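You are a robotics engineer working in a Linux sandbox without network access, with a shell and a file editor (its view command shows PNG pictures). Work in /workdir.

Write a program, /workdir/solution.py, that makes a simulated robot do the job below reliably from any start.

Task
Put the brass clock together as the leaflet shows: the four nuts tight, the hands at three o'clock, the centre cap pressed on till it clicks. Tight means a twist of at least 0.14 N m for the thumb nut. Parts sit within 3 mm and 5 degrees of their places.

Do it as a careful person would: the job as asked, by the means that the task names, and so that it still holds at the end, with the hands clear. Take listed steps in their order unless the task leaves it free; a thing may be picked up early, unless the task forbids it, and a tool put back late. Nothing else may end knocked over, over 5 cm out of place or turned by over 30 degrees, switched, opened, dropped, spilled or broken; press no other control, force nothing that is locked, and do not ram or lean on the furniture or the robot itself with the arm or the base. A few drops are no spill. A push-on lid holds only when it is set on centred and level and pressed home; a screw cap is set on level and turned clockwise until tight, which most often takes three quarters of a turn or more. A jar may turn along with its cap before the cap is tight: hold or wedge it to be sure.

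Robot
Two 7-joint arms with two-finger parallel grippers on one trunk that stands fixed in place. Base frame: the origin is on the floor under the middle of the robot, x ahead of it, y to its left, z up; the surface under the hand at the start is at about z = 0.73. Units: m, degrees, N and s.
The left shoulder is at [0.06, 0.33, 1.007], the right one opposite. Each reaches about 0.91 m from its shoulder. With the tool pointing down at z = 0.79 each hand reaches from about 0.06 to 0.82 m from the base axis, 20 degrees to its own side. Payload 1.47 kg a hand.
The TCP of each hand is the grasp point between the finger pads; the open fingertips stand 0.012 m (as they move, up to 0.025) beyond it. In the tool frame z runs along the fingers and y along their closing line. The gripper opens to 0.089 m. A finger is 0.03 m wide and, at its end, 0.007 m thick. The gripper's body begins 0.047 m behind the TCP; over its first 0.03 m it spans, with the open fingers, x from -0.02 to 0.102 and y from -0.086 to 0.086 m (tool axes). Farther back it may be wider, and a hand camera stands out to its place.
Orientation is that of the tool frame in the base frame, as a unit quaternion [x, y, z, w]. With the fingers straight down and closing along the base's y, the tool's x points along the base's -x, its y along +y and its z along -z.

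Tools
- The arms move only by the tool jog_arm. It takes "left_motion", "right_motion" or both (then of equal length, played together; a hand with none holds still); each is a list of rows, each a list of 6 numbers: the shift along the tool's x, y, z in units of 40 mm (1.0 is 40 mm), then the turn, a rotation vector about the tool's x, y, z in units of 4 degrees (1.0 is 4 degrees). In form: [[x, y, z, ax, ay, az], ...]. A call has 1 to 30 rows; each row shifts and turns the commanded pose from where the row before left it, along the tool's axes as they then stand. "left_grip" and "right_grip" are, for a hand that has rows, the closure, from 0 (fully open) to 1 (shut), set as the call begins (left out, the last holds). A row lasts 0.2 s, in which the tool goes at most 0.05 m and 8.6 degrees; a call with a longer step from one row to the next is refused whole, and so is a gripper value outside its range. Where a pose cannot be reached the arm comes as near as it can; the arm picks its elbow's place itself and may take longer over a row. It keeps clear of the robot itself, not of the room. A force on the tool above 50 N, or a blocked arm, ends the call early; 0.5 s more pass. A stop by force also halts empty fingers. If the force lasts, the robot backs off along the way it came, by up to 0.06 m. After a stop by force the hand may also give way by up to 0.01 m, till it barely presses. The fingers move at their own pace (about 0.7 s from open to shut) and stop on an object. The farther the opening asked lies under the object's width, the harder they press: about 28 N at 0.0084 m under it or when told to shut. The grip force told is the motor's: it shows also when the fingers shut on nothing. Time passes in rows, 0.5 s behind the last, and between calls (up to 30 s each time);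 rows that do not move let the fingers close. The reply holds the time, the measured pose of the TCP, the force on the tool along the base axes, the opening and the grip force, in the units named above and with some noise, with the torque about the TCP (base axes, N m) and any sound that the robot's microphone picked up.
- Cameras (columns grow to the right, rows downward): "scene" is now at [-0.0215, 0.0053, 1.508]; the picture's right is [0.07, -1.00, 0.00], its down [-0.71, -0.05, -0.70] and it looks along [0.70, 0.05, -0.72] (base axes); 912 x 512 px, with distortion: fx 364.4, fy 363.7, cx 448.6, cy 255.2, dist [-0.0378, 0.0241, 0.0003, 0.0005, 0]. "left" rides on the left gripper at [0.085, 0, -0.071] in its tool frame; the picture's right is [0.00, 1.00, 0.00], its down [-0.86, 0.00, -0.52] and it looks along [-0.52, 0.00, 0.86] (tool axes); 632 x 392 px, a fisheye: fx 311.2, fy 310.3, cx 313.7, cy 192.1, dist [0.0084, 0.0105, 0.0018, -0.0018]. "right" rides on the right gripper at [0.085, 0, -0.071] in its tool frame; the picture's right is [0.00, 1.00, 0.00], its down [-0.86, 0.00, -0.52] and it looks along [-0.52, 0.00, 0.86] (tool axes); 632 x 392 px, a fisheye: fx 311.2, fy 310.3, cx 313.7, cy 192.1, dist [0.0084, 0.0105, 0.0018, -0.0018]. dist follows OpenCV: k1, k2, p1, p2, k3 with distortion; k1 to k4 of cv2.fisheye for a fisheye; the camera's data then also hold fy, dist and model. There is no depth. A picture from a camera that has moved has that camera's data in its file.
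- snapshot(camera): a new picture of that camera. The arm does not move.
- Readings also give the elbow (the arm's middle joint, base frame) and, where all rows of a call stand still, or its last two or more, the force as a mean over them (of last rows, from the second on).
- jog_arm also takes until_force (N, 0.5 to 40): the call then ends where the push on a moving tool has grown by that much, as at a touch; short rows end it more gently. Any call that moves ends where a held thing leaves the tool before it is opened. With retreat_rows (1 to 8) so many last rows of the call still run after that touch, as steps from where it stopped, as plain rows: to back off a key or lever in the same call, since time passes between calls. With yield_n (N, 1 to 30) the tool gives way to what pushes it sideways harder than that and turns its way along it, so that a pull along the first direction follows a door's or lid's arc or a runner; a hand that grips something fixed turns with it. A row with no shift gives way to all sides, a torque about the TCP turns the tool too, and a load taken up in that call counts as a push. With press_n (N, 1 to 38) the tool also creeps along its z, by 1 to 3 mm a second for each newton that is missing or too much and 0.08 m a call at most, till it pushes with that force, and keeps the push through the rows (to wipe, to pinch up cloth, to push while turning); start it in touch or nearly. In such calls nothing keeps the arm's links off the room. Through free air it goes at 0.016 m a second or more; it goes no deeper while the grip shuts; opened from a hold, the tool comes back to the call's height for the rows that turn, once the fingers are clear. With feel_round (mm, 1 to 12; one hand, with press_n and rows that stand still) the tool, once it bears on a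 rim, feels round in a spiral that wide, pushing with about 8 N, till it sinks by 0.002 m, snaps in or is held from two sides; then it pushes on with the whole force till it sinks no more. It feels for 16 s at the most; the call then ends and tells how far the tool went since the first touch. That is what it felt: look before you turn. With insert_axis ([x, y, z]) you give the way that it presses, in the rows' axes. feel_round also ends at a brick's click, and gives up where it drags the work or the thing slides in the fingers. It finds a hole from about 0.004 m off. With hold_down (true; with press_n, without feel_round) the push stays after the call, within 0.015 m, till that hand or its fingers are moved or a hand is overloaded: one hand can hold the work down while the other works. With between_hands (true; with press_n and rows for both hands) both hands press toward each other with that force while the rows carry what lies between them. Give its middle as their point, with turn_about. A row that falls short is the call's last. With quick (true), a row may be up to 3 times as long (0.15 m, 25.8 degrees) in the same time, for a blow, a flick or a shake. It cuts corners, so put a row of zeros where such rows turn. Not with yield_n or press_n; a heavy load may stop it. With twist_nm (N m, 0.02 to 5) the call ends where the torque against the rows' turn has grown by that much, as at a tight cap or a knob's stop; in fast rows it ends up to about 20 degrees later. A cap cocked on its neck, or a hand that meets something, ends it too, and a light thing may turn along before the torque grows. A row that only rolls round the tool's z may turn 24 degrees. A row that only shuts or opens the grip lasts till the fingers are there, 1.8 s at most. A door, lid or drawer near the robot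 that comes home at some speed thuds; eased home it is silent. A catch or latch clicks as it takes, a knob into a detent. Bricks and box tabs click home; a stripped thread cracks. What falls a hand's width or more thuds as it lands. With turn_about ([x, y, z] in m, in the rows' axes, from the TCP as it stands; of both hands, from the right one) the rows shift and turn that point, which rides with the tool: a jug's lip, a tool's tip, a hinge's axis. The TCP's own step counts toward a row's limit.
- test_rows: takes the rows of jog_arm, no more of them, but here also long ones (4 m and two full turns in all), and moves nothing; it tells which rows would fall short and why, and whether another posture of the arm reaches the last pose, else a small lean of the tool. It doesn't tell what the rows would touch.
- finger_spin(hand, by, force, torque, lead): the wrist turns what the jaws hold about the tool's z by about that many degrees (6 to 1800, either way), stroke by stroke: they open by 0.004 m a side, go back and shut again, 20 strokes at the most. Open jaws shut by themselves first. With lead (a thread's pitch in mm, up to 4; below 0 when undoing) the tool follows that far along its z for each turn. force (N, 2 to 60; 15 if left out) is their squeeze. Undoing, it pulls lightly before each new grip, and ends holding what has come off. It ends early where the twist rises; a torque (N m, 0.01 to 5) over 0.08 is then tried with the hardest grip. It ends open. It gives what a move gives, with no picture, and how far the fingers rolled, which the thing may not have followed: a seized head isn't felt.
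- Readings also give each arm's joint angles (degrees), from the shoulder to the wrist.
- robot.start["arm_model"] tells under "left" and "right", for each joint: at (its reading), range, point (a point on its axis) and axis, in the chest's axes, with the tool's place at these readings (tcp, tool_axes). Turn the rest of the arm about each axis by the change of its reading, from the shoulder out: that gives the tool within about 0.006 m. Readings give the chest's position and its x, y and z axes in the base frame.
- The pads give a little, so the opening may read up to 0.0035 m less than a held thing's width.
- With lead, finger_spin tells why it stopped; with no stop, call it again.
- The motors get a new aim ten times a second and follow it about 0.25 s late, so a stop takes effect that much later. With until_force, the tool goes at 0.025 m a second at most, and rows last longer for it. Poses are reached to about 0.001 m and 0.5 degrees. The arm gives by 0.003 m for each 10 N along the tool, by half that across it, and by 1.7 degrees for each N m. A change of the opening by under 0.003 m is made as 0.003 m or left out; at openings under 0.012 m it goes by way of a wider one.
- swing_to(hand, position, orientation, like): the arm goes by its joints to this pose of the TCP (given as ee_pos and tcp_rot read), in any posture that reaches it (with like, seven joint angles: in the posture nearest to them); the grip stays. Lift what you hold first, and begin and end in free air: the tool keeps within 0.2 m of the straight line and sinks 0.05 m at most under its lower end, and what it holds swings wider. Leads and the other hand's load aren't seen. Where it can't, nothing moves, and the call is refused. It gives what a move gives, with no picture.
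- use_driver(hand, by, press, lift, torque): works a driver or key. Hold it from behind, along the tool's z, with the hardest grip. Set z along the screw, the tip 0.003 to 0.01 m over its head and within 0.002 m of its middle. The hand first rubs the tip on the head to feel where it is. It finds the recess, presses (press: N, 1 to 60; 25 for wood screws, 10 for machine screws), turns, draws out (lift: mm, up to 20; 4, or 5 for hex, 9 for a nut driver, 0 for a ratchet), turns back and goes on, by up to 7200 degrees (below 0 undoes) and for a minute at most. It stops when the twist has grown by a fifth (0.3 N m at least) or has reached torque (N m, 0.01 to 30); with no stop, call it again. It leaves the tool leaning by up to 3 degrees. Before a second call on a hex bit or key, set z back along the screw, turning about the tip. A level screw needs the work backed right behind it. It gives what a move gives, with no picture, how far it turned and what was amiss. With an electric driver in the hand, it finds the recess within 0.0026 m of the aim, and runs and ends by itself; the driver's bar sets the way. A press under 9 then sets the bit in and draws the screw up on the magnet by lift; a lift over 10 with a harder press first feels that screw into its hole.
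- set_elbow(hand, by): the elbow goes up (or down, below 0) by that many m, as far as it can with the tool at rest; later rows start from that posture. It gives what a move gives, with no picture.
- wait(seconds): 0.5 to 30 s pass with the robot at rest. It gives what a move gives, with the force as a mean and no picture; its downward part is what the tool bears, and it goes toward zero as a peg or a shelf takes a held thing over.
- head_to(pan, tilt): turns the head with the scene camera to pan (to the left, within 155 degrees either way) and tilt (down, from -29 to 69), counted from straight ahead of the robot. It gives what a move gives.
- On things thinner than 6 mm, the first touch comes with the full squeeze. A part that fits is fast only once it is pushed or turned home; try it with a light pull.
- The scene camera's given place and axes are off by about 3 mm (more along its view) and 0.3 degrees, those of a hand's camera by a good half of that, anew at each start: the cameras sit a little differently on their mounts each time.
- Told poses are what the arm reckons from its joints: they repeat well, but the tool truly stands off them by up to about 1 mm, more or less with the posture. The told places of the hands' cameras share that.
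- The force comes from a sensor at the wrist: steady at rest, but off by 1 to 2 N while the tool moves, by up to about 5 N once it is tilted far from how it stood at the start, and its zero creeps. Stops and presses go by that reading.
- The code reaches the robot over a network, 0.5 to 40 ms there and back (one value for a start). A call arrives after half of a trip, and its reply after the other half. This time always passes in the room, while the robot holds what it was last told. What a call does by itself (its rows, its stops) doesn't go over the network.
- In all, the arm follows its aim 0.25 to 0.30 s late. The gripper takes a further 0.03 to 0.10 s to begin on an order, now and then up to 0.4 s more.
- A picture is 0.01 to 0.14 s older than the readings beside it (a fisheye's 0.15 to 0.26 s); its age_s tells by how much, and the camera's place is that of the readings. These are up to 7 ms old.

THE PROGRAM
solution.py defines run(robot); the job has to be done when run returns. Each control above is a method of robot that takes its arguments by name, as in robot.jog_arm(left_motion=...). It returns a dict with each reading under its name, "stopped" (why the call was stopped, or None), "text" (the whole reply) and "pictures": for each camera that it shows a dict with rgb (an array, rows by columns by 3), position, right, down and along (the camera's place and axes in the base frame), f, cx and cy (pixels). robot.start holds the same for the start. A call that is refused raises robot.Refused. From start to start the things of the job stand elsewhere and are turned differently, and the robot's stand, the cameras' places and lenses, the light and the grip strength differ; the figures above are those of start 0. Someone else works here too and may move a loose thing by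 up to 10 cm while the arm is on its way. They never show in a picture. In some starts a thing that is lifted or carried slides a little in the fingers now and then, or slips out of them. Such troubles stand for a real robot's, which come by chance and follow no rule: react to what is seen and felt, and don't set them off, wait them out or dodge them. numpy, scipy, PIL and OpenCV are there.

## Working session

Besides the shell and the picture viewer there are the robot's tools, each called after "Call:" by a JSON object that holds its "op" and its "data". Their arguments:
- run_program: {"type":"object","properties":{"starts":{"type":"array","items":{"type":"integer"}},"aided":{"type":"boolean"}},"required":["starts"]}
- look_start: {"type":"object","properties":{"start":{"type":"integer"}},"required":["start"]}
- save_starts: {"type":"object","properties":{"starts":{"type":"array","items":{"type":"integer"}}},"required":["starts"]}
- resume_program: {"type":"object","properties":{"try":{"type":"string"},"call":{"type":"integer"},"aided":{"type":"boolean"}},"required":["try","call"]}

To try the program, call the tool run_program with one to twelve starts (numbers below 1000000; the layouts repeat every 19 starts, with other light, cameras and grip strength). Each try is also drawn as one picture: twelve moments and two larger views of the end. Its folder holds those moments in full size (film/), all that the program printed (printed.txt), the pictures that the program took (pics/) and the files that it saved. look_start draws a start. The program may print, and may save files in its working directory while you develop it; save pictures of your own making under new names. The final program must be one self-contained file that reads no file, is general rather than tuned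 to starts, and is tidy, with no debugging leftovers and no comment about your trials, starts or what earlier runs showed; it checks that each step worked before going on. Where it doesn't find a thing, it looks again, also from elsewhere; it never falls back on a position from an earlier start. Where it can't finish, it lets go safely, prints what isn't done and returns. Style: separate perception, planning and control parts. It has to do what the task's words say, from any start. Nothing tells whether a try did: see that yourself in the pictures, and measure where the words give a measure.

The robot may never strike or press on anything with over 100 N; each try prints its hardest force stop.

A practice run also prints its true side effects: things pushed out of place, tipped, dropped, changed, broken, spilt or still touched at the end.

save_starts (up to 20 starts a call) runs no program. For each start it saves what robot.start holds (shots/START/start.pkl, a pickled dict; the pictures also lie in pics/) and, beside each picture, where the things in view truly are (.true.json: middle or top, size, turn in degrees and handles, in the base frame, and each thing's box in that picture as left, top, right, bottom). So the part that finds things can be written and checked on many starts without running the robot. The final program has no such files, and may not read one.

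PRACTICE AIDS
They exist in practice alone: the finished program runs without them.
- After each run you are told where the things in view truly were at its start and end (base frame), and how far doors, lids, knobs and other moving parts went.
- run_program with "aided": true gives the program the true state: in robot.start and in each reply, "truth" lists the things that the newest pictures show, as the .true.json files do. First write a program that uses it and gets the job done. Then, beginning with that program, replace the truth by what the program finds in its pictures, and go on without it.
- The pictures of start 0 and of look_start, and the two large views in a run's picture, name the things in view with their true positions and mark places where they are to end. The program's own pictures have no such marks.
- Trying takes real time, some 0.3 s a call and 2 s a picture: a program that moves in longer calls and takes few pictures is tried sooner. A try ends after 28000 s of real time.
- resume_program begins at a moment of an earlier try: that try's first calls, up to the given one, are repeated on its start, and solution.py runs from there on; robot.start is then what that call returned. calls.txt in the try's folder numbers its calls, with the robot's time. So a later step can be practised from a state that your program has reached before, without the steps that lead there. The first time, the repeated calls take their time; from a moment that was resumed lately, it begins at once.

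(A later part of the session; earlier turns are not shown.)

```bash
cd /workdir; cat dev/src/e_planning.py dev/src/f_control.py
```

```text
# =============================================================================
# Planning
# =============================================================================

SHOULDERS = {"left": np.array([60.0, 330.0, 1007.0]), "right": np.array([60.0, -330.0, 1007.0])}
SAFE_Z = TABLE_Z + BACK_HEIGHT + CENTRE_TIP + 16      # nothing on the bench stands this high
JAW_ROOM = 7.0                                        # by this much the jaws open wider than a part
CAMERA_AT = np.array([85.0, 0.0, -70.5])


def tool_axes(yaw, lean=0.0):
    """Fingers down, the camera's side toward `yaw`, the fingertips leaning that way."""
    return turn([0, 0, yaw]) @ turn([0, -lean, 0]) @ np.diag([1.0, -1.0, -1.0])


def spare_reach(side, tool):
    """How much farther the arm could stretch with the tool at this pose."""
    axis = tool[:3, 2]
    flange = tool[:3, 3] - 247 * axis - SHOULDERS[side]
    along = flange @ axis
    return 640 - float(np.hypot(along, norm(flange - along * axis) - 76))


def wrist_roll(side, tool):
    return wrap(bearing(tool[:3, 0]) - bearing(tool[:3, 3] - SHOULDERS[side]))


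def grasp_pose(grip, spot, lean):
    """The tool's pose in the part's frame, with the pads' section through the held band centred on the spot."""
    x, y, yaw = spot
    axes, depth = tool_axes(yaw, lean), grip.depth + grip.deepening * lean
    slope = np.tan(np.radians(lean))
    ahead = min(depth / max(slope, 1e-6), PAD_WIDTH * np.hypot(1, slope) - depth * slope)
    corner = np.array([x, y, grip.height - depth]) - heading(yaw) * (ahead - depth * slope) / 2
    return frame(axes, corner + axes[:, 0] * PAD_WIDTH / 2 - axes[:, 2] * fingertip(grip.width))


def travel_height(tool, load=None):
    """The TCP's height at which the fingers and a held (shape, pose on the tool) pass over everything."""
    points = np.array([[x, 0, fingertip(16)] for x in (-PAD_WIDTH / 2, PAD_WIDTH / 2)])
    if load is not None:
        points = np.r_[points, apply(load[1], load[0].cloud)]
    return SAFE_Z - float((points @ tool[2, :3]).min())


def viewing_pose(axes, point, height, off_fingers=17.0):
    """The tool pose at that height whose camera sees the point that many degrees off the fingers' direction."""
    ray = axes @ [-np.sin(np.radians(off_fingers)), 0, np.cos(np.radians(off_fingers))]
    camera = axes @ CAMERA_AT
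    return frame(axes, point - ray * (point[2] - height - camera[2]) / ray[2] - camera)


def crowding(tool, opening, surroundings):
    """A cost for how near the gripper comes to things on its way down to the pose; infinite if it would touch."""
    boxes, cost = gripper_boxes(opening), 0.0
    lowest = apply(tool, [[-PAD_WIDTH / 2, 0, fingertip(opening)]])[0, 2]
    for shape, pose in surroundings:
        cloud = apply(pose, shape.cloud)
        cloud = cloud[(cloud[:, 2] > lowest - 8) & (norm(cloud[:, :2] - tool[:2, 3]) < 60 + cloud[:, 2] - lowest)]
        if len(cloud):
            swept = np.concatenate([cloud - rise * UP for rise in (0, 12, 24, 40)])
            local = apply(inverse(tool), swept[swept[:, 2] > lowest - 8])[:, None]
            nearest = norm(np.maximum(np.maximum(boxes[:, 0] - local, local - boxes[:, 1]), 0)).min()
            cost += np.inf if nearest < 0.8 else max(0.0, 8 - nearest) ** 2 / 8
    return cost


def stance_cost(side, tool, opening, surroundings, load=None):
    """The cost of bringing that arm's tool down to the pose."""
    raised = at_height(tool, max(tool[2, 3], travel_height(tool, load)))
    reach, roll = min(spare_reach(side, tool), spare_reach(side, raised)), abs(wrist_roll(side, tool))
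    if reach < 0 or roll > 140:
        return np.inf
    return max(0.0, 20 - reach) / 10 + roll / 30 + crowding(tool, opening, surroundings)


def plan_stance(tools, opening, surroundings):
    """The easiest (side, tool pose) among the poses, or None."""
    stances = [(side, tool) for side in SHOULDERS for tool in tools]
    costs = [stance_cost(side, tool, opening, surroundings) for side, tool in stances]
    return stances[np.argmin(costs)] if np.isfinite(min(costs)) else None


@dataclass
class Transfer:
    """How to carry a part: the arm, the tool's pose in the part's frame, and the part's pose at the end."""
    side: str
    grasp: np.ndarray
    goal: np.ndarray


def plan_transfer(bench, part, goal):
    """The cheapest way to carry the part to the goal, or None.  A round part may arrive at any turn."""
    def costs(side, pose, grasps):
        surroundings = bench.near(pose[:3, 3], 130, but=[part])
        return np.array([stance_cost(side, pose @ grasp, part.grip.width + JAW_ROOM, surroundings,
                                     (part.shape, inverse(grasp))) for grasp in grasps])

    best, best_cost = None, np.inf
    for lean in part.grip.leans:
        grasps = [grasp_pose(part.grip, spot, lean) for spot in part.grip.spots]
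        for side in SHOULDERS:
            if 0.6 * lean >= best_cost:
                break
            taking = costs(side, part.pose, grasps)
            setting = costs(side, goal, grasps) if np.isfinite(taking).any() else taking
            first, last = (np.argmin(taking + setting),) * 2 if part.keyed else (taking.argmin(), setting.argmin())
            cost = 0.6 * lean + taking[first] + setting[last]
            if cost < best_cost:
                best, best_cost = Transfer(side, grasps[first], goal @ grasps[last] @ inverse(grasps[first])), cost
    return best


def tool_for(part, goal):
    """The tool's pose that brings the held part to the goal.  A round part keeps its present turn."""
    return (goal if part.keyed else upright(*goal[:3, 3], yaw_of(part.pose))) @ inverse(part.place)


class SeatSearch:
    """Where a part's seat may lie, as weighted guesses (x, y, turn) about where it was seen."""
    SLACK = 0.2                   # how exactly the arm follows

    def __init__(self, arm_length):
        random = np.random.default_rng(0)
        spread = np.where(np.arange(1500) % 4 == 0, 1.0, 0.45)[:, None]
        self.guesses = random.normal(size=(1500, 3)) * spread * [1, 1, 0.5 * (arm_length > 0)]
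        self.weights, self.arm_length = np.ones(1500), arm_length

    def chances(self, trials, play):
        """For each trial and guess, the chance that the part passes a gate with that much play."""
        misses = np.atleast_2d(trials)[:, None] - self.guesses
        miss = norm(misses[..., :2]) + 0.85 * self.arm_length * np.radians(np.abs(misses[..., 2]))
        return 1 / (1 + np.exp(np.clip((miss - play) * 1.7 / self.SLACK, -30, 30)))

    def caught(self, trial, play, push):
        """Takes in that the part caught there, pushed aside with that force."""
        self.weights *= 1 - 0.9 * self.chances(trial, play)[0]
        if norm(push) > 1.0:
            toward = (self.guesses[:, :2] - trial[:2]) @ push / norm(push)
            self.weights *= np.where(toward > 0.4, 1.0, 0.15)

    def best_trial(self, play):
        trials = self.guesses[:300]
        return trials[np.argmax(self.chances(trials, play) @ self.weights)]


def descent(start, end, slow_at, fast=4.5):
    """Heights from start down to end, a millimetre apart near the given ones."""
    heights = [start]
    while heights[-1] > end + 0.05:
        room = min(heights[-1] - z - 2.5 if heights[-1] > z - 2.5 else np.inf for z in slow_at + [end])
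        heights.append(max(end, heights[-1] - np.clip(room, 1.0, fast)))
    return heights[1:]


def footprint(thing):
    """Points that outline the thing from above."""
    return apply(thing.pose, thing.shape.cloud)[:, :2]


def clock_clearance(poses, obstacles):
    """The least distance from the back plate's outline, at any of the poses, to the obstacle points."""
    outline = BACK_PLATE.solids[0].figure
    return min(outline((obstacles - pose[:2, 3]) @ pose[:2, :2]).min() for pose in poses)


def between(start, end, step=8.0):
    """Upright poses along the straight way from one to the other."""
    swing = wrap(yaw_of(end) - yaw_of(start))
    shares = np.linspace(0, 1, int(max(gap(start, end), 1.7 * abs(swing)) / step) + 2)
    return [upright(*(start[:3, 3] + share * (end - start)[:3, 3]), yaw_of(start) + share * swing) for share in shares]


def reach_shortage(clock):
    """How far the arms are from reaching every part of a clock there with an upright tool and room to spare."""
    def spare(side, point):
        return spare_reach(side, frame(tool_axes(0), [*apply(clock, [*point, 0])[:2], SAFE_Z + 35]))

    spares = [max(spare(side, stud) for side in SHOULDERS) for stud in STUDS]
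    spares += [spare(side, (0, 0)) for side in SHOULDERS] + [spare("right", STUDS[1])]
    return sum(max(0.0, 25 - value) + 10 * max(0.0, -value) for value in spares)


def plan_work_spot(bench):
    """Poses that lead the back plate to where the arms can work on it best."""
    start = bench.clock.pose
    obstacles = np.concatenate([footprint(thing) for thing in bench.things
                                if thing.carrier is None and thing not in (bench.clock, bench.cap)])
    obstacles = obstacles[norm(obstacles - (start[:2, 3] - [90, 0])) < 330]
    rim = BACK_PLATE.solids[0].rim
    squeeze = min(6.0, clock_clearance([start], obstacles) - 1)
    spots = []
    for x in np.arange(560, 760, 8.0):
        for y in np.arange(-100, 200, 8.0):
            for yaw in (-20, -10, 0, 10, 20):
                spot = upright(x, y, start[2, 3], yaw)
                room = min(clock_clearance([spot], obstacles), bench.table.from_edge(apply(spot, rim)).min() + 5)
                if room > 8:
                    spots.append((reach_shortage(spot) + 2 * max(0.0, 20 - room) + abs(yaw) / 2 + gap(spot, start) / 20, spot))
    spots.sort(key=lambda entry: entry[0])
    for _, spot in spots[:150]:
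        middle = between(start, spot)[len(between(start, spot)) // 2]
        for way in [[spot]] + [[shifted(middle, [0, aside, 0]), spot] for aside in (15, -15, 30, -30, 50, -50)]:
            poses = [pose for a, b in zip([start] + way, way) for pose in between(a, b)]
            if clock_clearance(poses, obstacles) > squeeze:
                return way
    return []


def plan_parking(bench, part, avoid):
    """A bare spot on the table for the part, clear of the points to avoid, or None."""
    points = np.stack(np.meshgrid(np.arange(500, 800, 10.0), np.arange(-550, 600, 10.0), [TABLE_Z]), -1).reshape(-1, 3)
    room = np.minimum(bench.table.room(points), bench.table.from_edge(points) - 10)
    points, room = points[room > part.shape.radius + 12], room[room > part.shape.radius + 12]
    taken = np.concatenate([avoid] + [footprint(thing) for thing in bench.things if thing is not part])
    room = np.minimum(room, cKDTree(taken).query(points[:, :2])[0]) - part.shape.radius
    cost = norm(points - part.pose[:3, 3]) + 20 * np.maximum(0, 30 - room)
    for index in np.argsort(cost):
        tool = frame(tool_axes(0), [*points[index, :2], SAFE_Z + 35])
        if room[index] > 12 and max(spare_reach(side, tool) for side in SHOULDERS) > 5:
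            return upright(*points[index], yaw_of(part.pose))
    return None


# =============================================================================
# Control
# =============================================================================

class Setback(Exception):
    """A step went wrong in a way that a fresh try may mend."""


class Missing(Setback):
    """A thing is not where it was thought to be."""

    def __init__(self, thing):
        super().__init__(f"the {thing.name} is not where it was")
        self.thing = thing


class Arm:
    """One arm.  `pose` is where the tool is; rows are counted from `aim`, where it is held to be."""
    USUAL_JOINTS = [0, 0, 0, 100, 0, 45, 0]

    def __init__(self, robot, side):
        self.robot, self.side, self.clicks = robot, side, 0
        self.note(robot.start)
        self.aim, self.commanded_axes = self.read.copy(), self.read[:3, :3]
        self.mounts = [inverse(self.read) @ told_pose(robot.start["pictures"][side])]
        self.fix = np.eye(4)

    def note(self, reply):
        self.reply = reply
        self.read = frame(Rotation.from_quat(reply[self.side + "_tcp_rot"]).as_matrix(),
                          1000 * np.array(reply[self.side + "_ee_pos"]))
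        self.opening = 1000 * reply[self.side + "_grip_width"]
        self.force = np.array(reply[self.side + "_force"])
        self.clicks += bool(re.search(r"heard:.*(snap|click)", reply["text"]))

    @property
    def pose(self):
        return frame(self.aim[:3, :3], self.read[:3, 3])

    @property
    def mount(self):
        samples = np.array(self.mounts)
        return frame(Rotation.from_matrix(samples[:, :3, :3]).mean().as_matrix(), samples[:, :3, 3].mean(0))

    def trust_reading(self):
        """Takes the measured pose as the aim, after a move that did not end where it was sent."""
        if norm(turn_vector(self.read[:3, :3] @ self.aim[:3, :3].T)) > 0.8:
            self.aim, self.commanded_axes = self.read.copy(), self.read[:3, :3]
        self.aim = self.pose

    def follow(self, poses, opening=None, **options):
        """Plays one row for each pose.  Gives the reason if the call was stopped."""
        rows = []
        for pose in poses:
            change = pose[:3, :3] @ self.aim[:3, :3].T
            shift = self.commanded_axes.T @ (pose - self.aim)[:3, 3]
            rows.append([*shift / 40, *self.commanded_axes.T @ turn_vector(change) / 4])
            self.aim, self.commanded_axes = pose, Rotation.from_matrix(change @ self.commanded_axes).as_matrix()
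        options[self.side + "_motion"] = np.round(rows, 6).tolist()
        if opening is not None:
            options[self.side + "_grip"] = float(np.clip(1 - opening / FULL_OPENING, 0, 1))
        self.note(self.robot.jog_arm(**options))
        if self.reply["stopped"] or gap(self.read, self.aim) + abs(self.read[2, 3] - self.aim[2, 3]) > 5:
            self.trust_reading()
        return self.reply["stopped"]

    def move(self, target, opening=None, pace=30.0):
        """Goes straight to the target through free air, easing in and out; `pace` is the mean step a row."""
        start, swing = self.aim, turn_vector(target[:3, :3] @ self.aim[:3, :3].T)
        if abs(wrist_roll(self.side, start) - wrist_roll(self.side, target)) > 170:
            halfway = bearing(start[:3, 3] - SHOULDERS[self.side])
            self.move(frame(tool_axes(halfway), (start + target)[:3, 3] / 2), opening, pace)
            return self.move(target, opening, pace)
        count = int(max(norm((target - start)[:3, 3]) / pace, norm(swing) / 5.3)) + 2
        shares = np.arange(1, count + 1) / count
        poses = [frame(turn(share * swing) @ start[:3, :3], start[:3, 3] + share * (target - start)[:3, 3])
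                 for share in shares ** 2 * (3 - 2 * shares)]
        for first in range(0, count, 30):
            if self.follow(poses[first:first + 30], opening):
                raise Setback(f"the {self.side} arm was stopped: {self.reply['stopped']}")
        if norm((self.pose - target)[:3, 3]) > 8:
            raise Setback(f"the {self.side} arm fell short of its target")

    def swing(self, target):
        """Goes to the target by the joints, into the arm's usual posture."""
        self.note(self.robot.swing_to(hand=self.side, position=(target[:3, 3] / 1000).tolist(), like=self.USUAL_JOINTS,
                                      orientation=Rotation.from_matrix(target[:3, :3]).as_quat().tolist()))
        self.aim, self.commanded_axes = target, target[:3, :3]
        self.trust_reading()

    def home_in(self, target, drop):
        """Comes down on the target from `drop` over it in short steps, taking out the arm's error at each."""
        for gain, share in ((0.8, 1.0), (0.7, 0.5), (0.5, 0.0)):
            self.move(shifted(target, share * drop * UP), pace=6.0)
            self.learn_bias(gain)

    def learn_bias(self, gain):
        self.aim = shifted(self.aim, gain * (self.pose - self.aim)[:3, 3])

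    def roll(self, angle, **options):
        """Turns the tool clockwise about its own axis.  Gives the reason if it was stopped."""
        start, count = self.aim, int(abs(angle) / 23) + 1
        stopped = self.follow([start @ upright(0, 0, 0, angle * step / count) for step in range(1, count + 1)], **options)
        if "press_n" in options:
            self.aim = at_height(self.aim, self.read[2, 3])
        return stopped

    def push(self, force):
        """Presses along the tool's axis with that force for a moment, and comes back."""
        start = self.aim
        self.follow([start] * 14, press_n=force)
        note("    push", force, (self.read - start)[:3, 3], self.force, self.reply["stopped"])  #dev
        self.aim = at_height(start, self.read[2, 3] - 0.7 * max(0.0, self.force[2]))
        self.follow([at_height(start, z) for z in np.linspace(self.aim[2, 3], start[2, 3], 5)[1:]])
        note("    back", (self.read - start)[:3, 3], self.force)  #dev

    def held_fast(self):
        """Tells by a light pull whether what the jaws hold is fast."""
        start = self.aim
        fast = self.follow([shifted(start, z * UP) for z in (1.0, 2.0, 3.0, 4.0)], until_force=2.5)
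        self.aim = at_height(start, self.read[2, 3] if fast else start[2, 3] + 4)
        self.follow([start])
        return bool(fast)

    def spin_home(self, angle, torque, lead):
        """Turns a nut on, stroke by stroke.  Tells whether the twist rose to the torque."""
        self.note(self.robot.finger_spin(hand=self.side, by=angle, torque=torque, lead=lead))
        self.aim, self.commanded_axes = self.read.copy(), self.read[:3, :3]
        return "torque" in (self.reply["stopped"] or "")

    def feel_down(self, heights, force=3.0):
        """Sinks through the heights, one a row, till something pushes back.  Tells whether it did."""
        line = self.aim
        for first in range(0, len(heights), 30):
            if self.follow([at_height(line, z) for z in heights[first:first + 30]], until_force=force):
                self.aim = at_height(line, self.read[2, 3])
                return True
        return False

    def set_jaws(self, opening):
        self.follow([self.aim], opening)

    def rest(self, seconds=0.5):
        self.note(self.robot.wait(seconds=seconds))

    def look(self, learn_mount=False):
        """A picture by the hand's camera, once the arm is still."""
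        self.rest()
        picture = self.robot.snapshot(camera=self.side)["pictures"][self.side]
        if learn_mount:
            self.mounts.append(inverse(self.read) @ told_pose(picture))
        tool = told_pose(picture) @ inverse(self.mount)
        self.read = frame(tool[:3, :3], (tool + self.read)[:3, 3] / 2)
        self.aim = frame(tool[:3, :3], self.aim[:3, 3])
        view = View(picture, self.read, self.mount, self.fix, self.opening)
        dev_view(self, picture, view)  #dev
        return view
```

```bash
cd /workdir; sed -n 1,260p dev/src/g_job.py
```

```text
# =============================================================================
# The job
# =============================================================================

SURVEY_SPOTS = {"left": ([560, 80, 970], [550, 300, 970]), "right": ([560, -250, 970],)}
RESTING_SPOTS = {"left": [500, 360, 960], "right": [500, -360, 960]}
FOUND = 0.45                      # the least support at which a thing counts as seen from close by
GLIMPSED = 0.3                    # and from afar
NUT_TORQUE = 0.2                  # N m
TRIES = 5


class Clockmaker:
    def __init__(self, robot):
        self.robot, self.bench = robot, Bench()
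        self.arms = {side: Arm(robot, side) for side in SHOULDERS}
        self.calibrated, self.hold_support = set(), 0.0

    # ---- getting about ----

    def held_by(self, arm):
        return next(iter(self.bench.riders(arm)), None)

    def load_of(self, arm):
        part = self.held_by(arm)
        return part and (part.shape, part.place)

    def rise(self, arm):
        height = travel_height(arm.aim, self.load_of(arm))
        if arm.aim[2, 3] < height - 2:
            arm.move(at_height(arm.aim, height), pace=15.0)

    def withdraw(self, arm):
        resting = frame(tool_axes(0), RESTING_SPOTS[arm.side])
        self.rise(arm)
        arm.move(resting)
        arm.swing(resting)

    def travel(self, arm, target, opening=None):
        """Brings the arm over everything to the target, with the other arm out of its way."""
        for other in self.arms.values():
            if other is not arm and abs(other.aim[1, 3]) < 300 + 50 * (other.aim[0, 3] > 560):
                self.withdraw(other)
        self.rise(arm)
        arm.move(target, opening, pace=20.0 if self.load_of(arm) else 30.0)

    def look_at(self, arm, axes, point, opening=None, off_fingers=17.0):
        height = travel_height(frame(axes, 0), self.load_of(arm))
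        self.travel(arm, viewing_pose(axes, point, height, off_fingers), opening)
        return arm.look()

    # ---- finding things ----

    def overview(self):
        """Pictures that together show the whole table."""
        views = []
        for side, spots in SURVEY_SPOTS.items():
            arm = self.arms[side]
            if self.bench.table is not None:
                self.travel(arm, frame(tool_axes(0), spots[0]), None if self.held_by(arm) else FULL_OPENING)
            for number, spot in enumerate(spots):
                (arm.move if number else arm.swing)(frame(tool_axes(0, 42), spot))
                views.append(arm.look(learn_mount=side not in self.calibrated))
        return views

    def clear_of(self, things):
        """A test for points on the table that none of the things covers."""
        covered = cKDTree(np.concatenate([np.zeros((1, 2))] + [footprint(thing) for thing in things]))

        def allowed(points):
            free = self.bench.table.from_edge(points) > 4
            free[free] = covered.query(points[free][:, :2], distance_upper_bound=8)[0] > 7
            return free
        return allowed

    def survey(self):
        """Looks over the whole table and finds every loose thing on it."""
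        bench, views, found = self.bench, self.overview(), []
        bench.table = TableTop(views)
        for thing in bench.riders(None):
            if thing is not bench.stand:
                fit = locate(thing, bench.riders(thing), views, self.clear_of(found))
                note("survey", thing.name, fit)  #dev
                if fit.support < GLIMPSED:
                    raise Setback(f"the {thing.name} is not to be seen")
                thing.put(fit.pose)
                found += [thing, *bench.riders(thing)]
            if thing is bench.front:
                bench.stand.put(thing.pose)
                found.append(bench.stand)

    def find(self, thing):
        """Looks all over the table for a thing that is not where it was, and first for what it stood on."""
        bench, views = self.bench, self.overview()
        for sought in [thing.carrier, thing] if thing.carrier else [thing]:
            riders = bench.riders(sought)
            rest = [other for other in bench.things if other is not sought and other not in riders
                    and not (sought is bench.front and other is bench.stand)]
            probe = Thing(sought.name, sought.shape, None, sought.pose if sought.carrier is None else at_height(sought.pose, TABLE_Z), sought.keyed)
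            fit = locate(probe, riders, views, self.clear_of(rest))
            note("find", sought.name, fit, "was", sought.pose)  #dev
            if fit.support > GLIMPSED and (sought is thing or gap(fit.pose, sought.pose) > 6):
                return sought.put(fit.pose)

    def calibrate(self, arm):
        """Finds how the camera sits on the hand, by rolling it over the back plate."""
        clock, views = self.bench.clock, []
        for lean in (0, 6, 12, 18, 24, 30):
            axes = tool_axes(bearing(clock.pose[:3, 3] - SHOULDERS[arm.side]), lean)
            tool = frame(axes, clock.pose[:3, 3] + axes[:, 2] * (SAFE_Z + 30 - clock.pose[2, 3]) / axes[2, 2])
            if spare_reach(arm.side, tool) > 5:
                break
        for roll in (0, 120, 0, -120):
            self.travel(arm, tool @ upright(0, 0, 0, roll), FULL_OPENING)
            if roll or not views:
                views.append(arm.look(learn_mount=True))
        for view in views:
            view.tool = view.told @ inverse(arm.mount)
        seen = sight(clock, views[0], 15)
        fix, fit = calibrate(views, BACK_PLATE, at_height(seen.pose, TABLE_Z + BACK_HEIGHT))
        supports = [support_of(BACK_PLATE, fit.pose, [view]).support for view in views]
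        note("calibrated", arm.side, fix[:3, 3], turn_vector(fix), fit, np.array(supports))  #dev
        if min(supports) < FOUND:
            raise Missing(clock)
        arm.fix = fix
        clock.put(fit.pose)
        self.calibrated.add(arm.side)

    def find_clock(self, arm, views):
        """Measures the clock's pose in the views, the newest last."""
        bench, clock = self.bench, self.bench.clock
        marks = [part for part in (bench.front, bench.dial) if part.carrier is clock]
        others = [(thing.shape, thing.pose) for thing in bench.riders(clock) if thing not in marks]
        whole = Thing("clock", Shape(Placed(BACK_PLATE, np.eye(4)), *(Placed(part.shape, part.place) for part in marks)),
                      None, clock.pose, True)
        for view in views:
            view.load = self.load_of(arm)
        fit = sight(whole, views[-1], 10, others)
        if len(views) > 1 and gap(fit.pose, clock.pose) < 2:
            fit = refine(whole.shape, at_height(fit.pose, TABLE_Z + BACK_HEIGHT), views, level_freedom(clock, 0.4), others, reaches=(1.5,))
            fit = refine(whole.shape, fit.pose, views[-1:], [1, 1, 0, 0, 0, 1], others, reaches=(1.5,))
        note("  clock", fit, (fit.pose - clock.pose)[:3, 3])  #dev
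        if fit.support < FOUND:
            raise Missing(clock)
        clock.put(upright(*fit.pose[:2, 3], TABLE_Z + BACK_HEIGHT, yaw_of(fit.pose)))

    # ---- taking and setting down ----

    def reach_down(self, arm, tool, opening, top):
        """Brings the open jaws down to the tool pose, round a thing whose top is at that height."""
        arm.move(at_height(tool, arm.aim[2, 3]), opening)
        clear = max(top, tool[2, 3] - 20) + travel_height(tool) - SAFE_Z + 3
        arm.home_in(at_height(tool, clear), min(10.0, arm.aim[2, 3] - clear))
        if arm.feel_down(descent(clear, tool[2, 3], [tool[2, 3]], 2.5)) and arm.pose[2, 3] > tool[2, 3] + 1.5:
            raise Setback("the fingers met something on their way down")

    def take(self, part, goal):
        """Picks the part up so that it can be carried to the goal.  Gives the part's final pose."""
        bench, resting = self.bench, part.pose[2, 3]
        plan = plan_transfer(bench, part, goal)
        if plan is None:
            raise Setback(f"no arm can carry the {part.name}")
        arm, opening, others = self.arms[plan.side], part.grip.width + JAW_ROOM, bench.surroundings(part)
        tool = part.pose @ plan.grasp
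        overhead = self.look_at(arm, tool[:3, :3], apply(part.pose, [0, 0, part.shape.top / 2]), opening + 20,
                                17.0 + part.shape.radius / 8)
        fit = sight(part, overhead, 12, others)
        note("take", part.name, plan.side, "yaw %.0f lean %.0f" % (bearing(tool[:3, 0]), 180 - tilt_of(tool)), fit, (fit.pose - part.pose)[:3, 3])  #dev
        if fit.support < FOUND:
            raise Missing(part)
        part.put(at_height(fit.pose, resting), part.carrier)
        tool = part.pose @ plan.grasp
        self.reach_down(arm, tool, opening, resting + part.shape.top)
        arm.set_jaws(0)
        gripped = arm.look()
        fit = sight(part, gripped, 6, others)
        fit = refine(part.shape, at_height(fit.pose, (fit.pose[2, 3] + resting) / 2), [gripped], [1, 1, 0, 0, 0, part.keyed], others, reaches=(1.5,))
        note("  gripped", "w %.1f" % arm.opening, "off", apply(inverse(tool), arm.pose[:3, 3]), "F", arm.force, fit, "moved", (fit.pose - part.pose)[:3, 3])  #dev
        if abs(arm.opening - part.grip.width + 1) > 3.5 or fit.support < GLIMPSED:
            raise Setback(f"the jaws did not close on the {part.name}")
        arm.aim = arm.pose
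        part.put(fit.pose, arm)
        self.hold_support = fit.support
        note("  in hand", apply(part.place, [0, 0, part.grip.height]), "plan", apply(inverse(plan.grasp), [0, 0, part.grip.height]))  #dev
        return plan.goal

    def check_hold(self, part, view):
        """Follows a part that has slid in the jaws."""
        arm = part.carrier
        fit = sight_in_jaws(part, view, self.hold_support)
        part.put(arm.pose @ inverse(view.tool) @ fit.pose, arm)

    def let_go(self, arm, part, pose, carrier):
        part.put(pose, carrier)
        if arm.opening < part.grip.width + 4:
            arm.set_jaws(part.grip.width + JAW_ROOM)
        arm.move(shifted(arm.aim, (part.grip.depth + part.shape.top - part.grip.height + 8) * UP), pace=8.0)
        self.rise(arm)

    def set_on_table(self, part, goal):
        arm, tool = part.carrier, tool_for(part, goal)
        arm.move(shifted(tool, min(8.0, arm.aim[2, 3] - tool[2, 3]) * UP), pace=15.0)
        arm.feel_down(np.arange(arm.aim[2, 3] - 1, tool[2, 3] - 6, -1.0))
        self.let_go(arm, part, upright(*part.pose[:2, 3], goal[2, 3], yaw_of(part.pose)), None)

    def put_aside(self, part, avoid):
        """Carries the part to a bare spot on the table, clear of the points to avoid."""
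        spot = plan_parking(self.bench, part, avoid)
        note("park", spot)  #dev
        if spot is None:
            raise Setback(f"there is no room for the {part.name}")
        if not isinstance(part.carrier, Arm):
            spot = self.take(part, spot)
        arm = part.carrier
        self.rise(arm)
        self.travel(arm, at_height(spot @ inverse(part.place), arm.aim[2, 3]))
        self.set_on_table(part, spot)

    def bring_clock_near(self):
        """Moves the back plate to where both arms reach all of it; first the cap, if that lies in the way."""
        bench, clock = self.bench, self.bench.clock
        way = plan_work_spot(bench)
        note("way", *way)  #dev
        if not way:
            return
        poses = [pose for a, b in zip([clock.pose] + way, way) for pose in between(a, b)]
        if bench.cap.carrier is not None or clock_clearance(poses, footprint(bench.cap)) < 22:
            self.put_aside(bench.cap, np.concatenate([apply(pose, BACK_PLATE.cloud)[::5, :2] for pose in poses]))
        self.take(clock, way[-1])
        for pose in [clock.pose] + way:
            clock.carrier.move(shifted(pose, 4 * UP) @ inverse(clock.place), pace=10.0)
        self.set_on_table(clock, way[-1])

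    # ---- fitting ----

    def carry_to_seat(self, part):
        """Brings the held part to just over its pin.  Gives the tool's pose with the part on its seat."""
        arm, clock = part.carrier, self.bench.clock
        if arm.aim[2, 3] < SAFE_Z:
            arm.move(shifted(arm.aim, 30 * UP), pace=6.0)
        goal = clock.pose @ part.seat
        views = [self.look_at(arm, (goal @ inverse(part.place))[:3, :3], apply(goal, [0, 0, part.gates[0] / 2]))]
        for _ in range(2):
            self.check_hold(part, views[-1])
            self.find_clock(arm, views)
            tool = tool_for(part, clock.pose @ part.seat)
            if len(views) == 1:
                arm.move(at_height(tool, arm.aim[2, 3]), pace=15.0)
                arm.move(shifted(tool, min(part.gates[0] + 12, arm.aim[2, 3] - tool[2, 3]) * UP), pace=10.0)
                views.append(arm.look())
        return tool

    def touches(self, part, tool, force=3.0):
        """Lowers the held part on its pin, and again a little aside each time; yields the height left to go."""
        arm, floor, centre = part.carrier, tool[2, 3], upright(*(tool @ part.place)[:3, 3])
        slow = [floor + gate for gate in part.gates] + [floor]
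        search, trial = SeatSearch(part.arm_length), np.zeros(3)
        arm.home_in(shifted(tool, (part.gates[0] + 2.5) * UP), 7.0)
        for _ in range(16):
            before = (arm.pose - tool)[:3, 3]  #dev
```

```bash
cd /workdir; sed -n 260,490p dev/src/g_job.py; cat dev/devaid.py dev/build.py dev/lib.py
```

```text
            before = (arm.pose - tool)[:3, 3]  #dev
            touched = arm.feel_down(descent(arm.aim[2, 3], floor - force, slow), force)
            push, astray = arm.force[:2], (arm.pose - arm.aim)[:2, 3]
            note("  insert", trial, "from", before, "to", (arm.pose - tool)[:3, 3], touched, "F", arm.force)  #dev
            if arm.opening < part.grip.width - 5:
                raise Setback(f"the {part.name} has left the jaws")
            yield arm.pose[2, 3] - floor
            search.caught(trial + [*astray, 0], part.play, push)
            if norm(push) < 1.0:
                arm.learn_bias(0.4)
            trial = search.best_trial(part.play)
            arm.move(at_height(nudged(tool, [*trial[:2], 0, 0, 0, trial[2]], centre), arm.aim[2, 3] + 3))
        raise Setback(f"the {part.name} does not go on")

    def start_thread(self, arm):
        """Turns a nut back on its stud, then forward under a light push.  Tells whether the thread has taken."""
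        back = 160 - wrist_roll(arm.side, arm.aim)
        arm.roll(-back)
        start = arm.aim
        jammed = arm.roll(320, twist_nm=0.1, press_n=4)
        fast = not jammed and arm.held_fast()
        note("  thread", jammed, fast, (arm.pose - start)[:3, 3], arm.force)  #dev
        if not fast:
            arm.roll(wrist_roll(arm.side, arm.aim) - 160)
            arm.move(shifted(arm.aim, 2 * UP))
            arm.roll(back)
        return fast

    def put_on(self, part):
        """Takes the part and sets it on its seat; a nut is started on its thread, and the jaws stay on it."""
        bench, clock = self.bench, self.bench.clock
        if not isinstance(part.carrier, Arm):
            part.seat = inverse(clock.pose) @ self.take(part, clock.pose @ part.seat)
        arm, tool = part.carrier, self.carry_to_seat(part)
        if part in bench.nuts:
            for number, left in enumerate(self.touches(part, tool)):
                if (left < THREAD_LENGTH + 1 or number % 3 == 2) and self.start_thread(arm):
                    return part.put(clock.pose @ part.seat, clock)
        force, slack = (8.0, 5.0) if part is bench.cap else (3.0, 1.5)
        next(left for left in self.touches(part, tool, force) if left < slack)
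        self.let_go(arm, part, clock.pose @ part.seat, clock)
        self.check_seat(arm, part)

    def check_seat(self, arm, part):
        bench, view = self.bench, arm.look()
        self.find_clock(arm, [view])
        others = [(thing.shape, thing.pose) for thing in bench.riders(bench.clock) if thing is not part]
        fit = refine(part.shape, part.pose, [view], [0.3, 0.3, 3, 0, 0, 4 * part.keyed], others)
        note("  seated", fit.support, fit.count, inverse(part.pose) @ fit.pose)  #dev

    def work_at(self, part, tools, opening):
        """Chooses among tool poses in the clock's frame and looks there.  Gives the arm, its view and the pose."""
        bench, clock = self.bench, self.bench.clock
        stance = plan_stance([clock.pose @ tool for tool in tools], opening, bench.near(part.pose[:3, 3], 130, but=[part]))
        if stance is None:
            raise Setback(f"no arm reaches the {part.name}")
        arm, tool = self.arms[stance[0]], inverse(clock.pose) @ stance[1]
        view = self.look_at(arm, stance[1][:3, :3], part.pose[:3, 3], opening + 20)
        self.find_clock(arm, [view])
        return arm, view, clock.pose @ tool

    def tighten(self, nut):
        if nut.carrier is not self.bench.clock:  #dev
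            return  #dev
        opening = nut.grip.width + JAW_ROOM
        arm = min(self.arms.values(), key=lambda arm: norm((arm.pose - nut.pose)[:3, 3]))
        if norm((arm.pose - nut.pose)[:3, 3]) > 50:
            arm, _, tool = self.work_at(nut, [nut.place @ grasp_pose(nut.grip, spot, 0) for spot in nut.grip.spots], opening)
            self.reach_down(arm, shifted(tool, 2 * UP), opening, nut.pose[2, 3] + NUT.top + THREAD_LENGTH)
        for _ in range(3):
            tight = arm.spin_home(1080, NUT_TORQUE, THREAD_PITCH)
            note("  spin", tight, arm.pose[:3, 3] - nut.pose[:3, 3], arm.force, arm.reply["text"].split("\n")[-3:])  #dev
            if tight:
                break
        self.let_go(arm, nut, nut.pose, nut.carrier)
        self.check_seat(arm, nut)
        if not tight:
            raise Setback(f"{nut.name} does not come tight")

    def press_cap(self):
        """Presses on the cap's top with the shut fingertips, harder each time, till it clicks."""
        cap = self.bench.cap
        tools = [cap.place @ frame(tool_axes(yaw), (CAP_HEIGHT + fingertip(0)) * UP) for yaw in range(-180, 180, 15)]
        arm, _, tool = self.work_at(cap, tools, 0)
        arm.move(at_height(tool, arm.aim[2, 3]), 0)
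        arm.home_in(shifted(tool, 6 * UP), 7.0)
        touched = arm.feel_down(np.arange(tool[2, 3] + 5, tool[2, 3] - 8, -1.0))
        note("  cap top", touched, (arm.pose - tool)[:3, 3])  #dev
        if not touched:
            raise Setback("the cap is not on its pin")
        for force in (15, 25, 32, 38):
            arm.push(force)
            if self.clicks() > self.clicks_before_cap:
                break
        arm.move(shifted(arm.aim, 20 * UP), pace=8.0)
        if self.clicks() == self.clicks_before_cap:
            raise Setback("the cap did not click")

    def clicks(self):
        return sum(arm.clicks for arm in self.arms.values())

    def put_on_cap(self):
        self.clicks_before_cap = self.clicks()
        self.put_on(self.bench.cap)

    def set_hands(self):
        """Looks at the hands, and leads one that is off by its blade till both show three o'clock."""
        bench, clock = self.bench, self.bench.clock
        for _ in range(8):
            arm, view, _ = self.work_at(bench.hands[0], [frame(tool_axes(-45), [0, 0, 150])], FULL_OPENING - 20)
            for hand in bench.hands:
                fit = sight_turn(hand, view, [(thing.shape, thing.pose) for thing in bench.riders(clock) if thing is not hand])
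                note("  hand", hand.name, fit.support, fit.count, inverse(clock.pose @ hand.seat) @ fit.pose)  #dev
                if fit.support < FOUND:
                    raise Setback(f"the {hand.name} is not to be seen")
                hand.place = upright(*hand.seat[:3, 3], yaw_of(inverse(clock.pose) @ fit.pose))
            astray = [hand for hand in bench.hands if abs(yaw_of(inverse(hand.seat) @ hand.place)) > 2.2]
            if not astray:
                return
            self.lead_hand(astray[0])
        raise Setback("the hands do not stay at three o'clock")

    def lead_hand(self, hand):
        clock, width = self.bench.clock, BLADE_WIDTHS[hand.name]
        straddles = [frame(tool_axes(yaw), [33, 0, fingertip(width) - 0.5]) for yaw in (0, 180)]
        arm, _, tool = self.work_at(hand, [hand.place @ straddle for straddle in straddles], 20)
        self.reach_down(arm, tool, 20, hand.pose[2, 3] + 2)
        arm.set_jaws(width + 1.2)
        swing = yaw_of(inverse(hand.place) @ hand.seat)
        swing += np.sign(swing) * 0.8
        arm.follow([nudged(tool, [0, 0, 0, 0, 0, share * swing], clock.pose) for share in np.linspace(0, 1, int(abs(swing) / 2) + 3)], until_force=4.0)
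        note("  led", swing, arm.opening, arm.force, arm.reply["stopped"])  #dev
        arm.set_jaws(width + 8)
        hand.place = hand.seat
        self.rise(arm)

    # ---- the whole ----

    def recover(self, trouble):
        """Frees the hands of what they should not hold, lifts them clear, and looks for what is missing."""
        bench, missing = self.bench, getattr(trouble, "thing", None)
        for arm in self.arms.values():
            arm.rest()
            arm.trust_reading()
            part = self.held_by(arm)
            if part is not None and arm.opening < part.grip.width - 4:
                note("LOST", part.name, part.pose)  #dev
                part.put(upright(*part.pose[:2, 3], TABLE_Z + BACK_HEIGHT * (part is bench.clock), yaw_of(part.pose)))
                missing = part
                arm.look()  #dev
            elif part is bench.clock:
                self.set_on_table(part, upright(*part.pose[:2, 3], TABLE_Z + BACK_HEIGHT, yaw_of(part.pose)))
            if self.held_by(arm) is None and arm.aim[2, 3] < SAFE_Z + 20:
                arm.set_jaws(min(arm.opening + JAW_ROOM, FULL_OPENING))
            self.rise(arm)
        if missing is not None:
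            self.find(missing)

    def attempt(self, step):
        """Does the step, mending what goes wrong.  Tells whether it was done."""
        trouble = None
        for _ in range(TRIES):
            try:
                if trouble is not None:
                    self.recover(trouble)
                step()
                return True
            except (Setback, self.robot.Refused) as error:
                trouble = error
                print("Setback:", error)
                note("SETBACK", error)  #dev
        return False

    def steps(self):
        bench = self.bench
        yield "survey", self.survey
        yield "calibrate left", partial(self.calibrate, self.arms["left"])
        yield "bring near", self.bring_clock_near
        yield "calibrate right", partial(self.calibrate, self.arms["right"])
        for part in bench.parts[:-1]:
            yield part.name, partial(self.put_on, part)
            if part in bench.nuts:
                yield f"tighten {part.name}", partial(self.tighten, part)
        yield "set hands", self.set_hands
        yield "cap", self.put_on_cap
        yield "press cap", self.press_cap
        yield "check hands", self.set_hands

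    def clear_away(self):
        """Sets down whatever is still held and takes both hands away from the clock."""
        for arm in self.arms.values():
            part = self.held_by(arm)
            if part is not None:
                self.put_aside(part, footprint(self.bench.clock))
        for arm in self.arms.values():
            self.withdraw(arm)

    def assemble(self):
        """Gives the names of the steps that are left undone."""
        steps = list(self.steps())
        while steps:
            name, step = steps[0]
            if dev_skip(self, name):  #dev
                steps.pop(0)  #dev
                continue  #dev
            if not self.attempt(step):
                note("GAVE UP", name)  #dev
                print("GAVE UP", name)  #dev
                if name != "survey" and self.attempt(lambda: (self.recover(None), self.clear_away())):  #dev
                    steps.pop(0)  #dev
                    continue  #dev
                break
            steps.pop(0)
            dev_done(self, name)  #dev
        self.attempt(self.clear_away)
        return [name for name, _ in steps]


def run(robot):
    robot = DevRobot(robot)  #dev
    maker = Clockmaker(robot)
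    dev_restore(maker)  #dev
    maker.assemble = partial(dev_guard, maker.assemble)  #dev
    undone = maker.assemble()
    print("Not done: " + ", ".join(undone) if undone else "The clock is together.")
# ---- development aids (not in the final program) ----
import pickle, base64, time as _time
np.set_printoptions(suppress=True, linewidth=200, precision=2)
DEV = {"calls": 0, "done": [], "views": 0, "t": 0.0}
class DevStop(Exception): pass
class DevRobot:
    def __init__(self, robot):
        self._r = robot; self.start = robot.start; self.Refused = robot.Refused
        if DEV_STATE:
            fake = dict(position=[0, 0, 0], right=[1, 0, 0], down=[0, 1, 0], along=[0, 0, 1])
            self.start = dict(robot.wait(seconds=0.5), pictures={"left": fake, "right": fake})
    def __getattr__(self, name):
        def call(**kw):
            DEV["calls"] += 1
            r = getattr(self._r, name)(**kw)
            DEV["t"] = r.get("time_s", DEV["t"])
            if r.get("truth"): DEV["truth"] = r["truth"]
            log = open("log.txt", "a"); log.write("%d %s %s\n   %s\n" % (DEV["calls"], name, {k: (len(v) if k.endswith("motion") else v) for k, v in kw.items()}, _brief(r["text"]))); log.close()
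            for word in ("heard",):
                if word in r["text"]: note("  SOUND", [l for l in r["text"].split("\n") if word in l][0][:120])
            return r
        return call
def _brief(text):
    return " | ".join(l for l in text.split("\n") if not any(w in l for w in ("elbow:", "chest", "head pan", "truth", "allow a turn")))[:1500]
def _fmt(a):
    if isinstance(a, Fit): return "%s s%.2f n%d" % (_fmt(a.pose), a.support, a.count)
    if isinstance(a, np.ndarray) and a.shape == (4, 4): return "(%.2f %.2f %.2f yaw %.2f%s)" % (*a[:3, 3], yaw_of(a), " tilt %.1f" % tilt_of(a) if tilt_of(a) > 0.05 else "")
    if isinstance(a, np.ndarray): return "[" + " ".join("%.2f" % x for x in a.ravel()) + "]"
    if isinstance(a, float): return "%.2f" % a
    return str(a)
def note(*a):
    with open("notes.txt", "a") as f: f.write("c%d v%d " % (DEV["calls"], DEV["views"] - 1) + " ".join(_fmt(x) for x in a) + "\n")
def _things(maker):
    return {t.name: (getattr(t.carrier, "name", None) or getattr(t.carrier, "side", None), t.place) for t in maker.bench.things}
def dev_view(arm, picture, view):
    meta = {k: v for k, v in picture.items() if k != "rgb"}
    maker = DEV["maker"]
    pickle.dump({"meta": meta, "call": DEV["calls"], "side": arm.side, "tool": view.tool, "mount": arm.mount, "fix": view.fix, "opening": view.opening,
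                 "things": _things(maker), "poses": {t.name: t.pose for t in maker.bench.things}, "truth": DEV.get("truth"), "png": cv2.imencode(".png", picture["rgb"])[1]}, open("v%03d.pkl" % DEV["views"], "wb"))
    DEV["views"] += 1
def dev_skip(maker, name): return name in DEV["done"] or name in DEV_SKIP
def dev_done(maker, name):
    DEV["done"].append(name)
    note("== done", name, "t=%.0f" % DEV["t"])
    state = {"dev": {k: DEV[k] for k in ("calls", "done", "views")}, "things": _things(maker), "seats": {t.name: t.seat for t in maker.bench.things}, "table": maker.bench.table.maps if maker.bench.table else None,
             "maker": {k: v for k, v in vars(maker).items() if k not in ("robot", "bench", "arms", "assemble")},
             "arms": {s: {k: v for k, v in vars(a).items() if k not in ("robot", "reply")} for s, a in maker.arms.items()}}
    pickle.dump(state, open("state_%s.pkl" % name.replace(" ", "_"), "wb"))
    if name == DEV_UNTIL: raise DevStop
def dev_restore(maker):
    DEV["maker"] = maker
    if not DEV_STATE: return
    import zlib
    state = pickle.loads(zlib.decompress(base64.b64decode(DEV_STATE)))
    DEV.update(state["dev"]); DEV["calls"] += 1; vars(maker).update(state["maker"])
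    named = {t.name: t for t in maker.bench.things}; named.update(maker.arms); named[None] = None
    for n, (c, p) in state["things"].items(): named[n].carrier, named[n].place = named[c], squared_up(p)
    if state["table"]: maker.bench.table = TableTop.__new__(TableTop); maker.bench.table.maps = state["table"]
    for s, v in state["arms"].items(): vars(maker.arms[s]).update(v)
    for n, p in state.get("seats", {}).items(): named[n].seat = p
def dev_offset(part, tool): return shifted(tool, np.array(DEV_OFFSETS.get(part.name, [0, 0, 0]), float))
def dev_guard(f):
    try: return f()
    except DevStop: return ["stopped"]
    except Exception:
        import traceback; note("CRASH", traceback.format_exc()); raise
"""python dev/build.py [final] [until=STEP] [from=RUN:STEP] [off=dict] [extra=file]"""
import sys, glob, base64, zlib, pickle, re
A=dict(a.split('=',1) if '=' in a else (a,1) for a in sys.argv[1:])
src=''.join(open(f).read() for f in sorted(glob.glob('/workdir/dev/src/*.py')))
if 'final' in A:
    src=''.join(l for l in src.splitlines(True) if not l.rstrip().endswith('#dev'))
else:
    state=''
    if 'from' in A:
        run,step=A['from'].split(':'); d=glob.glob('/workdir/runs/%03d_*'%int(run))[0]
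        raw=open(d+'/state_%s.pkl'%step.replace(' ','_'),'rb').read(); state=base64.b64encode(zlib.compress(raw)).decode()
        print('resume: try',d.split('/')[-1],'call',pickle.loads(raw)['dev']['calls'])
    src+='\n\n'+open('/workdir/dev/devaid.py').read()+'DEV_UNTIL = %r\nDEV_OFFSETS = %s\nDEV_STATE = %r\n'%(A.get('until'),A.get('off','{}'),state)
    src+='DEV_SKIP = %r\n'%A.get('skip','').split(',')
    if 'extra' in A: src+=open(A['extra']).read()
open('/workdir/solution.py','w').write(src); compile(src,'solution.py','exec')
"""dev helper: loads the source modules into one namespace, plus drawing aids"""
import glob, pickle, json, sys
import numpy as np, cv2
np.set_printoptions(suppress=True,linewidth=200,precision=2,threshold=200)
for _f in sorted(glob.glob('/workdir/dev/src/*.py')):
    exec(compile(open(_f).read(),_f,'exec'),globals())
def pk(run,name): return pickle.load(open(glob.glob('/workdir/runs/%03d_*'%run)[0]+'/'+name+'.pkl','rb'))
def save(name,im): cv2.imwrite(name,im[:,:,::-1])
def gam(im,g=0.6): return (255*(im/255.)**g).astype(np.uint8)
def grid(ims,n):
    h=max(i.shape[0] for i in ims); w=max(i.shape[1] for i in ims)
    W=np.zeros((h*((len(ims)+n-1)//n),w*n,3),np.uint8)
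    for i,im in enumerate(ims):
        if im.ndim==2: im=np.dstack([im]*3)
        W[(i//n)*h:(i//n)*h+im.shape[0],(i%n)*w:(i%n)*w+im.shape[1]]=im
    return W
def zoom(v,P,half=50,k=4,pts=(),g=0.75,label=None):
    """crop of view v around world point P with overlays [(uv,colour)]"""
    u=np.round(v.project(np.array(P,float))).astype(int)
    im=cv2.copyMakeBorder(v.rgb,400,400,400,400,cv2.BORDER_CONSTANT)[u[1]+400-half:u[1]+400+half,u[0]+400-half:u[0]+400+half]
    im=gam(cv2.resize(im,None,fx=k,fy=k,interpolation=cv2.INTER_CUBIC),g)
    for uv,col in pts:
        for q in (uv-u+half+0.5)*k-0.5: cv2.circle(im,(int(q[0]*16),int(q[1]*16)),16,col,-1,cv2.LINE_AA,4)
    if label: cv2.putText(im,label,(3,14),0,0.45,(255,255,255),1,cv2.LINE_AA)
    return im
def overlay(v,shape,T,half=50,k=4,others=(),P=None,label=None):
    e=visible_edges(v,shape,T,others); m=match_edges(v,e,1.5); good=m.found&(np.abs(m.offset)<0.8); uv=v.project(e.points)
    return zoom(v,apply(T,shape.cloud.mean(0)) if P is None else P,half,k,[(uv[good],(0,255,0)),(uv[~good],(255,0,0))],label=label)
def top(v,T,z,half,res=0.15):
    a=np.arange(half,-half,-res); A,B=np.meshgrid(a,a,indexing='ij')
    uv=v.project(apply(T,np.stack([A,B,np.full_like(A,z)],-1))).astype(np.float32)
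    return cv2.remap(v.rgb,uv[...,0],uv[...,1],cv2.INTER_CUBIC)
CAL9=frame(turn(np.degrees([0.00118664,0.00325112,-0.00099745])),[-0.509,-0.410,0.312])
def v3(name,fix=None):
    d=pk(3,name); c=d['pic']; s=d['read']
    h=min(('left','right'),key=lambda h:np.linalg.norm(np.array(c['position'])-s[h+'_ee_pos']))
    return mkview(c,(CAL9 if h=='left' else np.eye(4)) if fix is None else fix)
def mkview(c,fix=np.eye(4)): return View(c,told_pose(c)@inverse(MOUNT0),MOUNT0,fix,89.)
MOUNT0=frame(turn([0,-31.15,0])@np.array([[0,-1.,0],[1,0,0],[0,0,1]]),[85,0,-70.5])
def pstr(T): return '(%.2f %.2f %.2f yaw %.2f tilt %.2f)'%(*T[:3,3],yaw_of(T),tilt_of(T))
def tune(make,p0,groups,sig=0.35,free=(3,3,0.3,0,0,0),psig=1.5,reaches=(3,2,1.5,1.5)):
    """fits shape parameters; groups=[(views,pose,others)], each view may shift by sig mm"""
    from scipy.spatial import cKDTree
    names=list(p0); x=np.array([p0[k] for k in names],float); x0=x.copy()
    obs=[(g,v,(G[2] if len(G)>2 else ())) for g,G in enumerate(groups) for v in G[0]]
    n=len(x); N=n+6*len(groups)+3*len(obs); y=np.zeros(N); y[:n]=x
    S=np.r_[np.full(n,psig),np.tile(np.maximum(free,1e-3),len(groups)),np.full(3*len(obs),max(sig,1e-3))]
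    def pose(y,i):
        g=obs[i][0]; T=groups[g][1]; o=n+6*len(groups)+3*i
        return shifted(nudged(T,y[n+6*g:n+6*g+6],T),y[o:o+3])
    for reach in reaches:
        sh=make(**dict(zip(names,y[:n]))); alts=[make(**dict(zip(names,y[:n]+0.15*e))) for e in np.eye(n)]
        H=np.diag(1/S**2); b=-(y-np.r_[x0,np.zeros(N-n)])/S**2; sup=[]
        for i,(g,v,oth) in enumerate(obs):
            T=pose(y,i); e=visible_edges(v,sh,T,oth); m=match_edges(v,e,reach); w=edge_weights(m,reach)/0.7**2; J=np.zeros((len(w),N)); own=apply(inverse(T),e.points)
            if not len(w): continue
            for k,a in enumerate(alts):
                ea=a.edges(apply(inverse(T),v.eye)); d,j=cKDTree(ea.points).query(own); dv=ea.points[j]-own; dv-=ea.along[j]*np.sum(dv*ea.along[j],1)[:,None]
                J[:,k]=np.where(norm(dv)<0.4,np.sum((v.project(apply(T,own+dv))-m.pixels)*m.normal,1)/0.15,0)
            for k in list(range(n+6*g,n+6*g+6))+list(range(n+6*len(groups)+3*i,n+6*len(groups)+3*i+3)):
                y2=y.copy(); y2[k]+=0.01; J[:,k]=np.sum((v.project(apply(pose(y2,i),own))-m.pixels)*m.normal,1)/0.01
            H+=J.T@(w[:,None]*J); b+=J.T@(w*m.offset); sup.append(np.mean(m.found&(abs(m.offset)<0.9)))
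        y=y+np.linalg.solve(H,b)
    sd=np.sqrt(np.diag(np.linalg.inv(H)))
    print(' '.join('%s=%.2f(%.2f)'%(k,a,s) for k,a,s in zip(names,y,sd)),'| support %.2f'%np.mean(sup))
    return dict(zip(names,y[:n])),make(**dict(zip(names,y[:n]))),[pose(y,i) for i in range(len(obs))]
def note(*a): pass
def rv(run,i):
    d=pk(run,'v%03d'%i); pic=dict(d['meta']); pic['rgb']=cv2.imdecode(d['png'],1)
    v=View(pic,d['tool'],d['mount'],d['fix'],d['opening']); v.d=d; v.poses=d['poses']; return v
def bench_of(v):
    b=Bench(); named={t.name:t for t in b.things}
    class A: pose=v.tool
    named.update({'left':A,'right':A,None:None})
    for n,(c,p) in v.d['things'].items(): named[n].carrier,named[n].place=named[c],p
    b.named=named
    return b
def rv(run,i):
    d=pickle.load(open(glob.glob('/workdir/runs/'+('%03d_*'%run if isinstance(run,int) else '%03d_start%d'%run))[0]+'/v%03d.pkl'%i,'rb')); pic=dict(d['meta']); pic['rgb']=cv2.imdecode(d['png'],1)
    v=View(pic,d['tool'],d['mount'],d['fix'],d['opening']); v.d=d; v.poses=d['poses']; v.pic=pic; return v
def nviews(run): return len(glob.glob('/workdir/runs/%03d_start%d/v*.pkl'%run))
def raw(run,i): return pickle.load(open('/workdir/runs/%03d_start%d/v%03d.pkl'%(*run,i),'rb'))
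def lab(im,t):
    im=im.copy(); cv2.putText(im,t,(3,14),0,0.45,(255,255,255),1,cv2.LINE_AA); return im
def tr(v,word): return [(t['name'],[round(1000*c) for c in t['centre']],t['yaw'],t['tilt']) for t in (v.d if hasattr(v,'d') else v)['truth'] or [] if word in t['name']]
```

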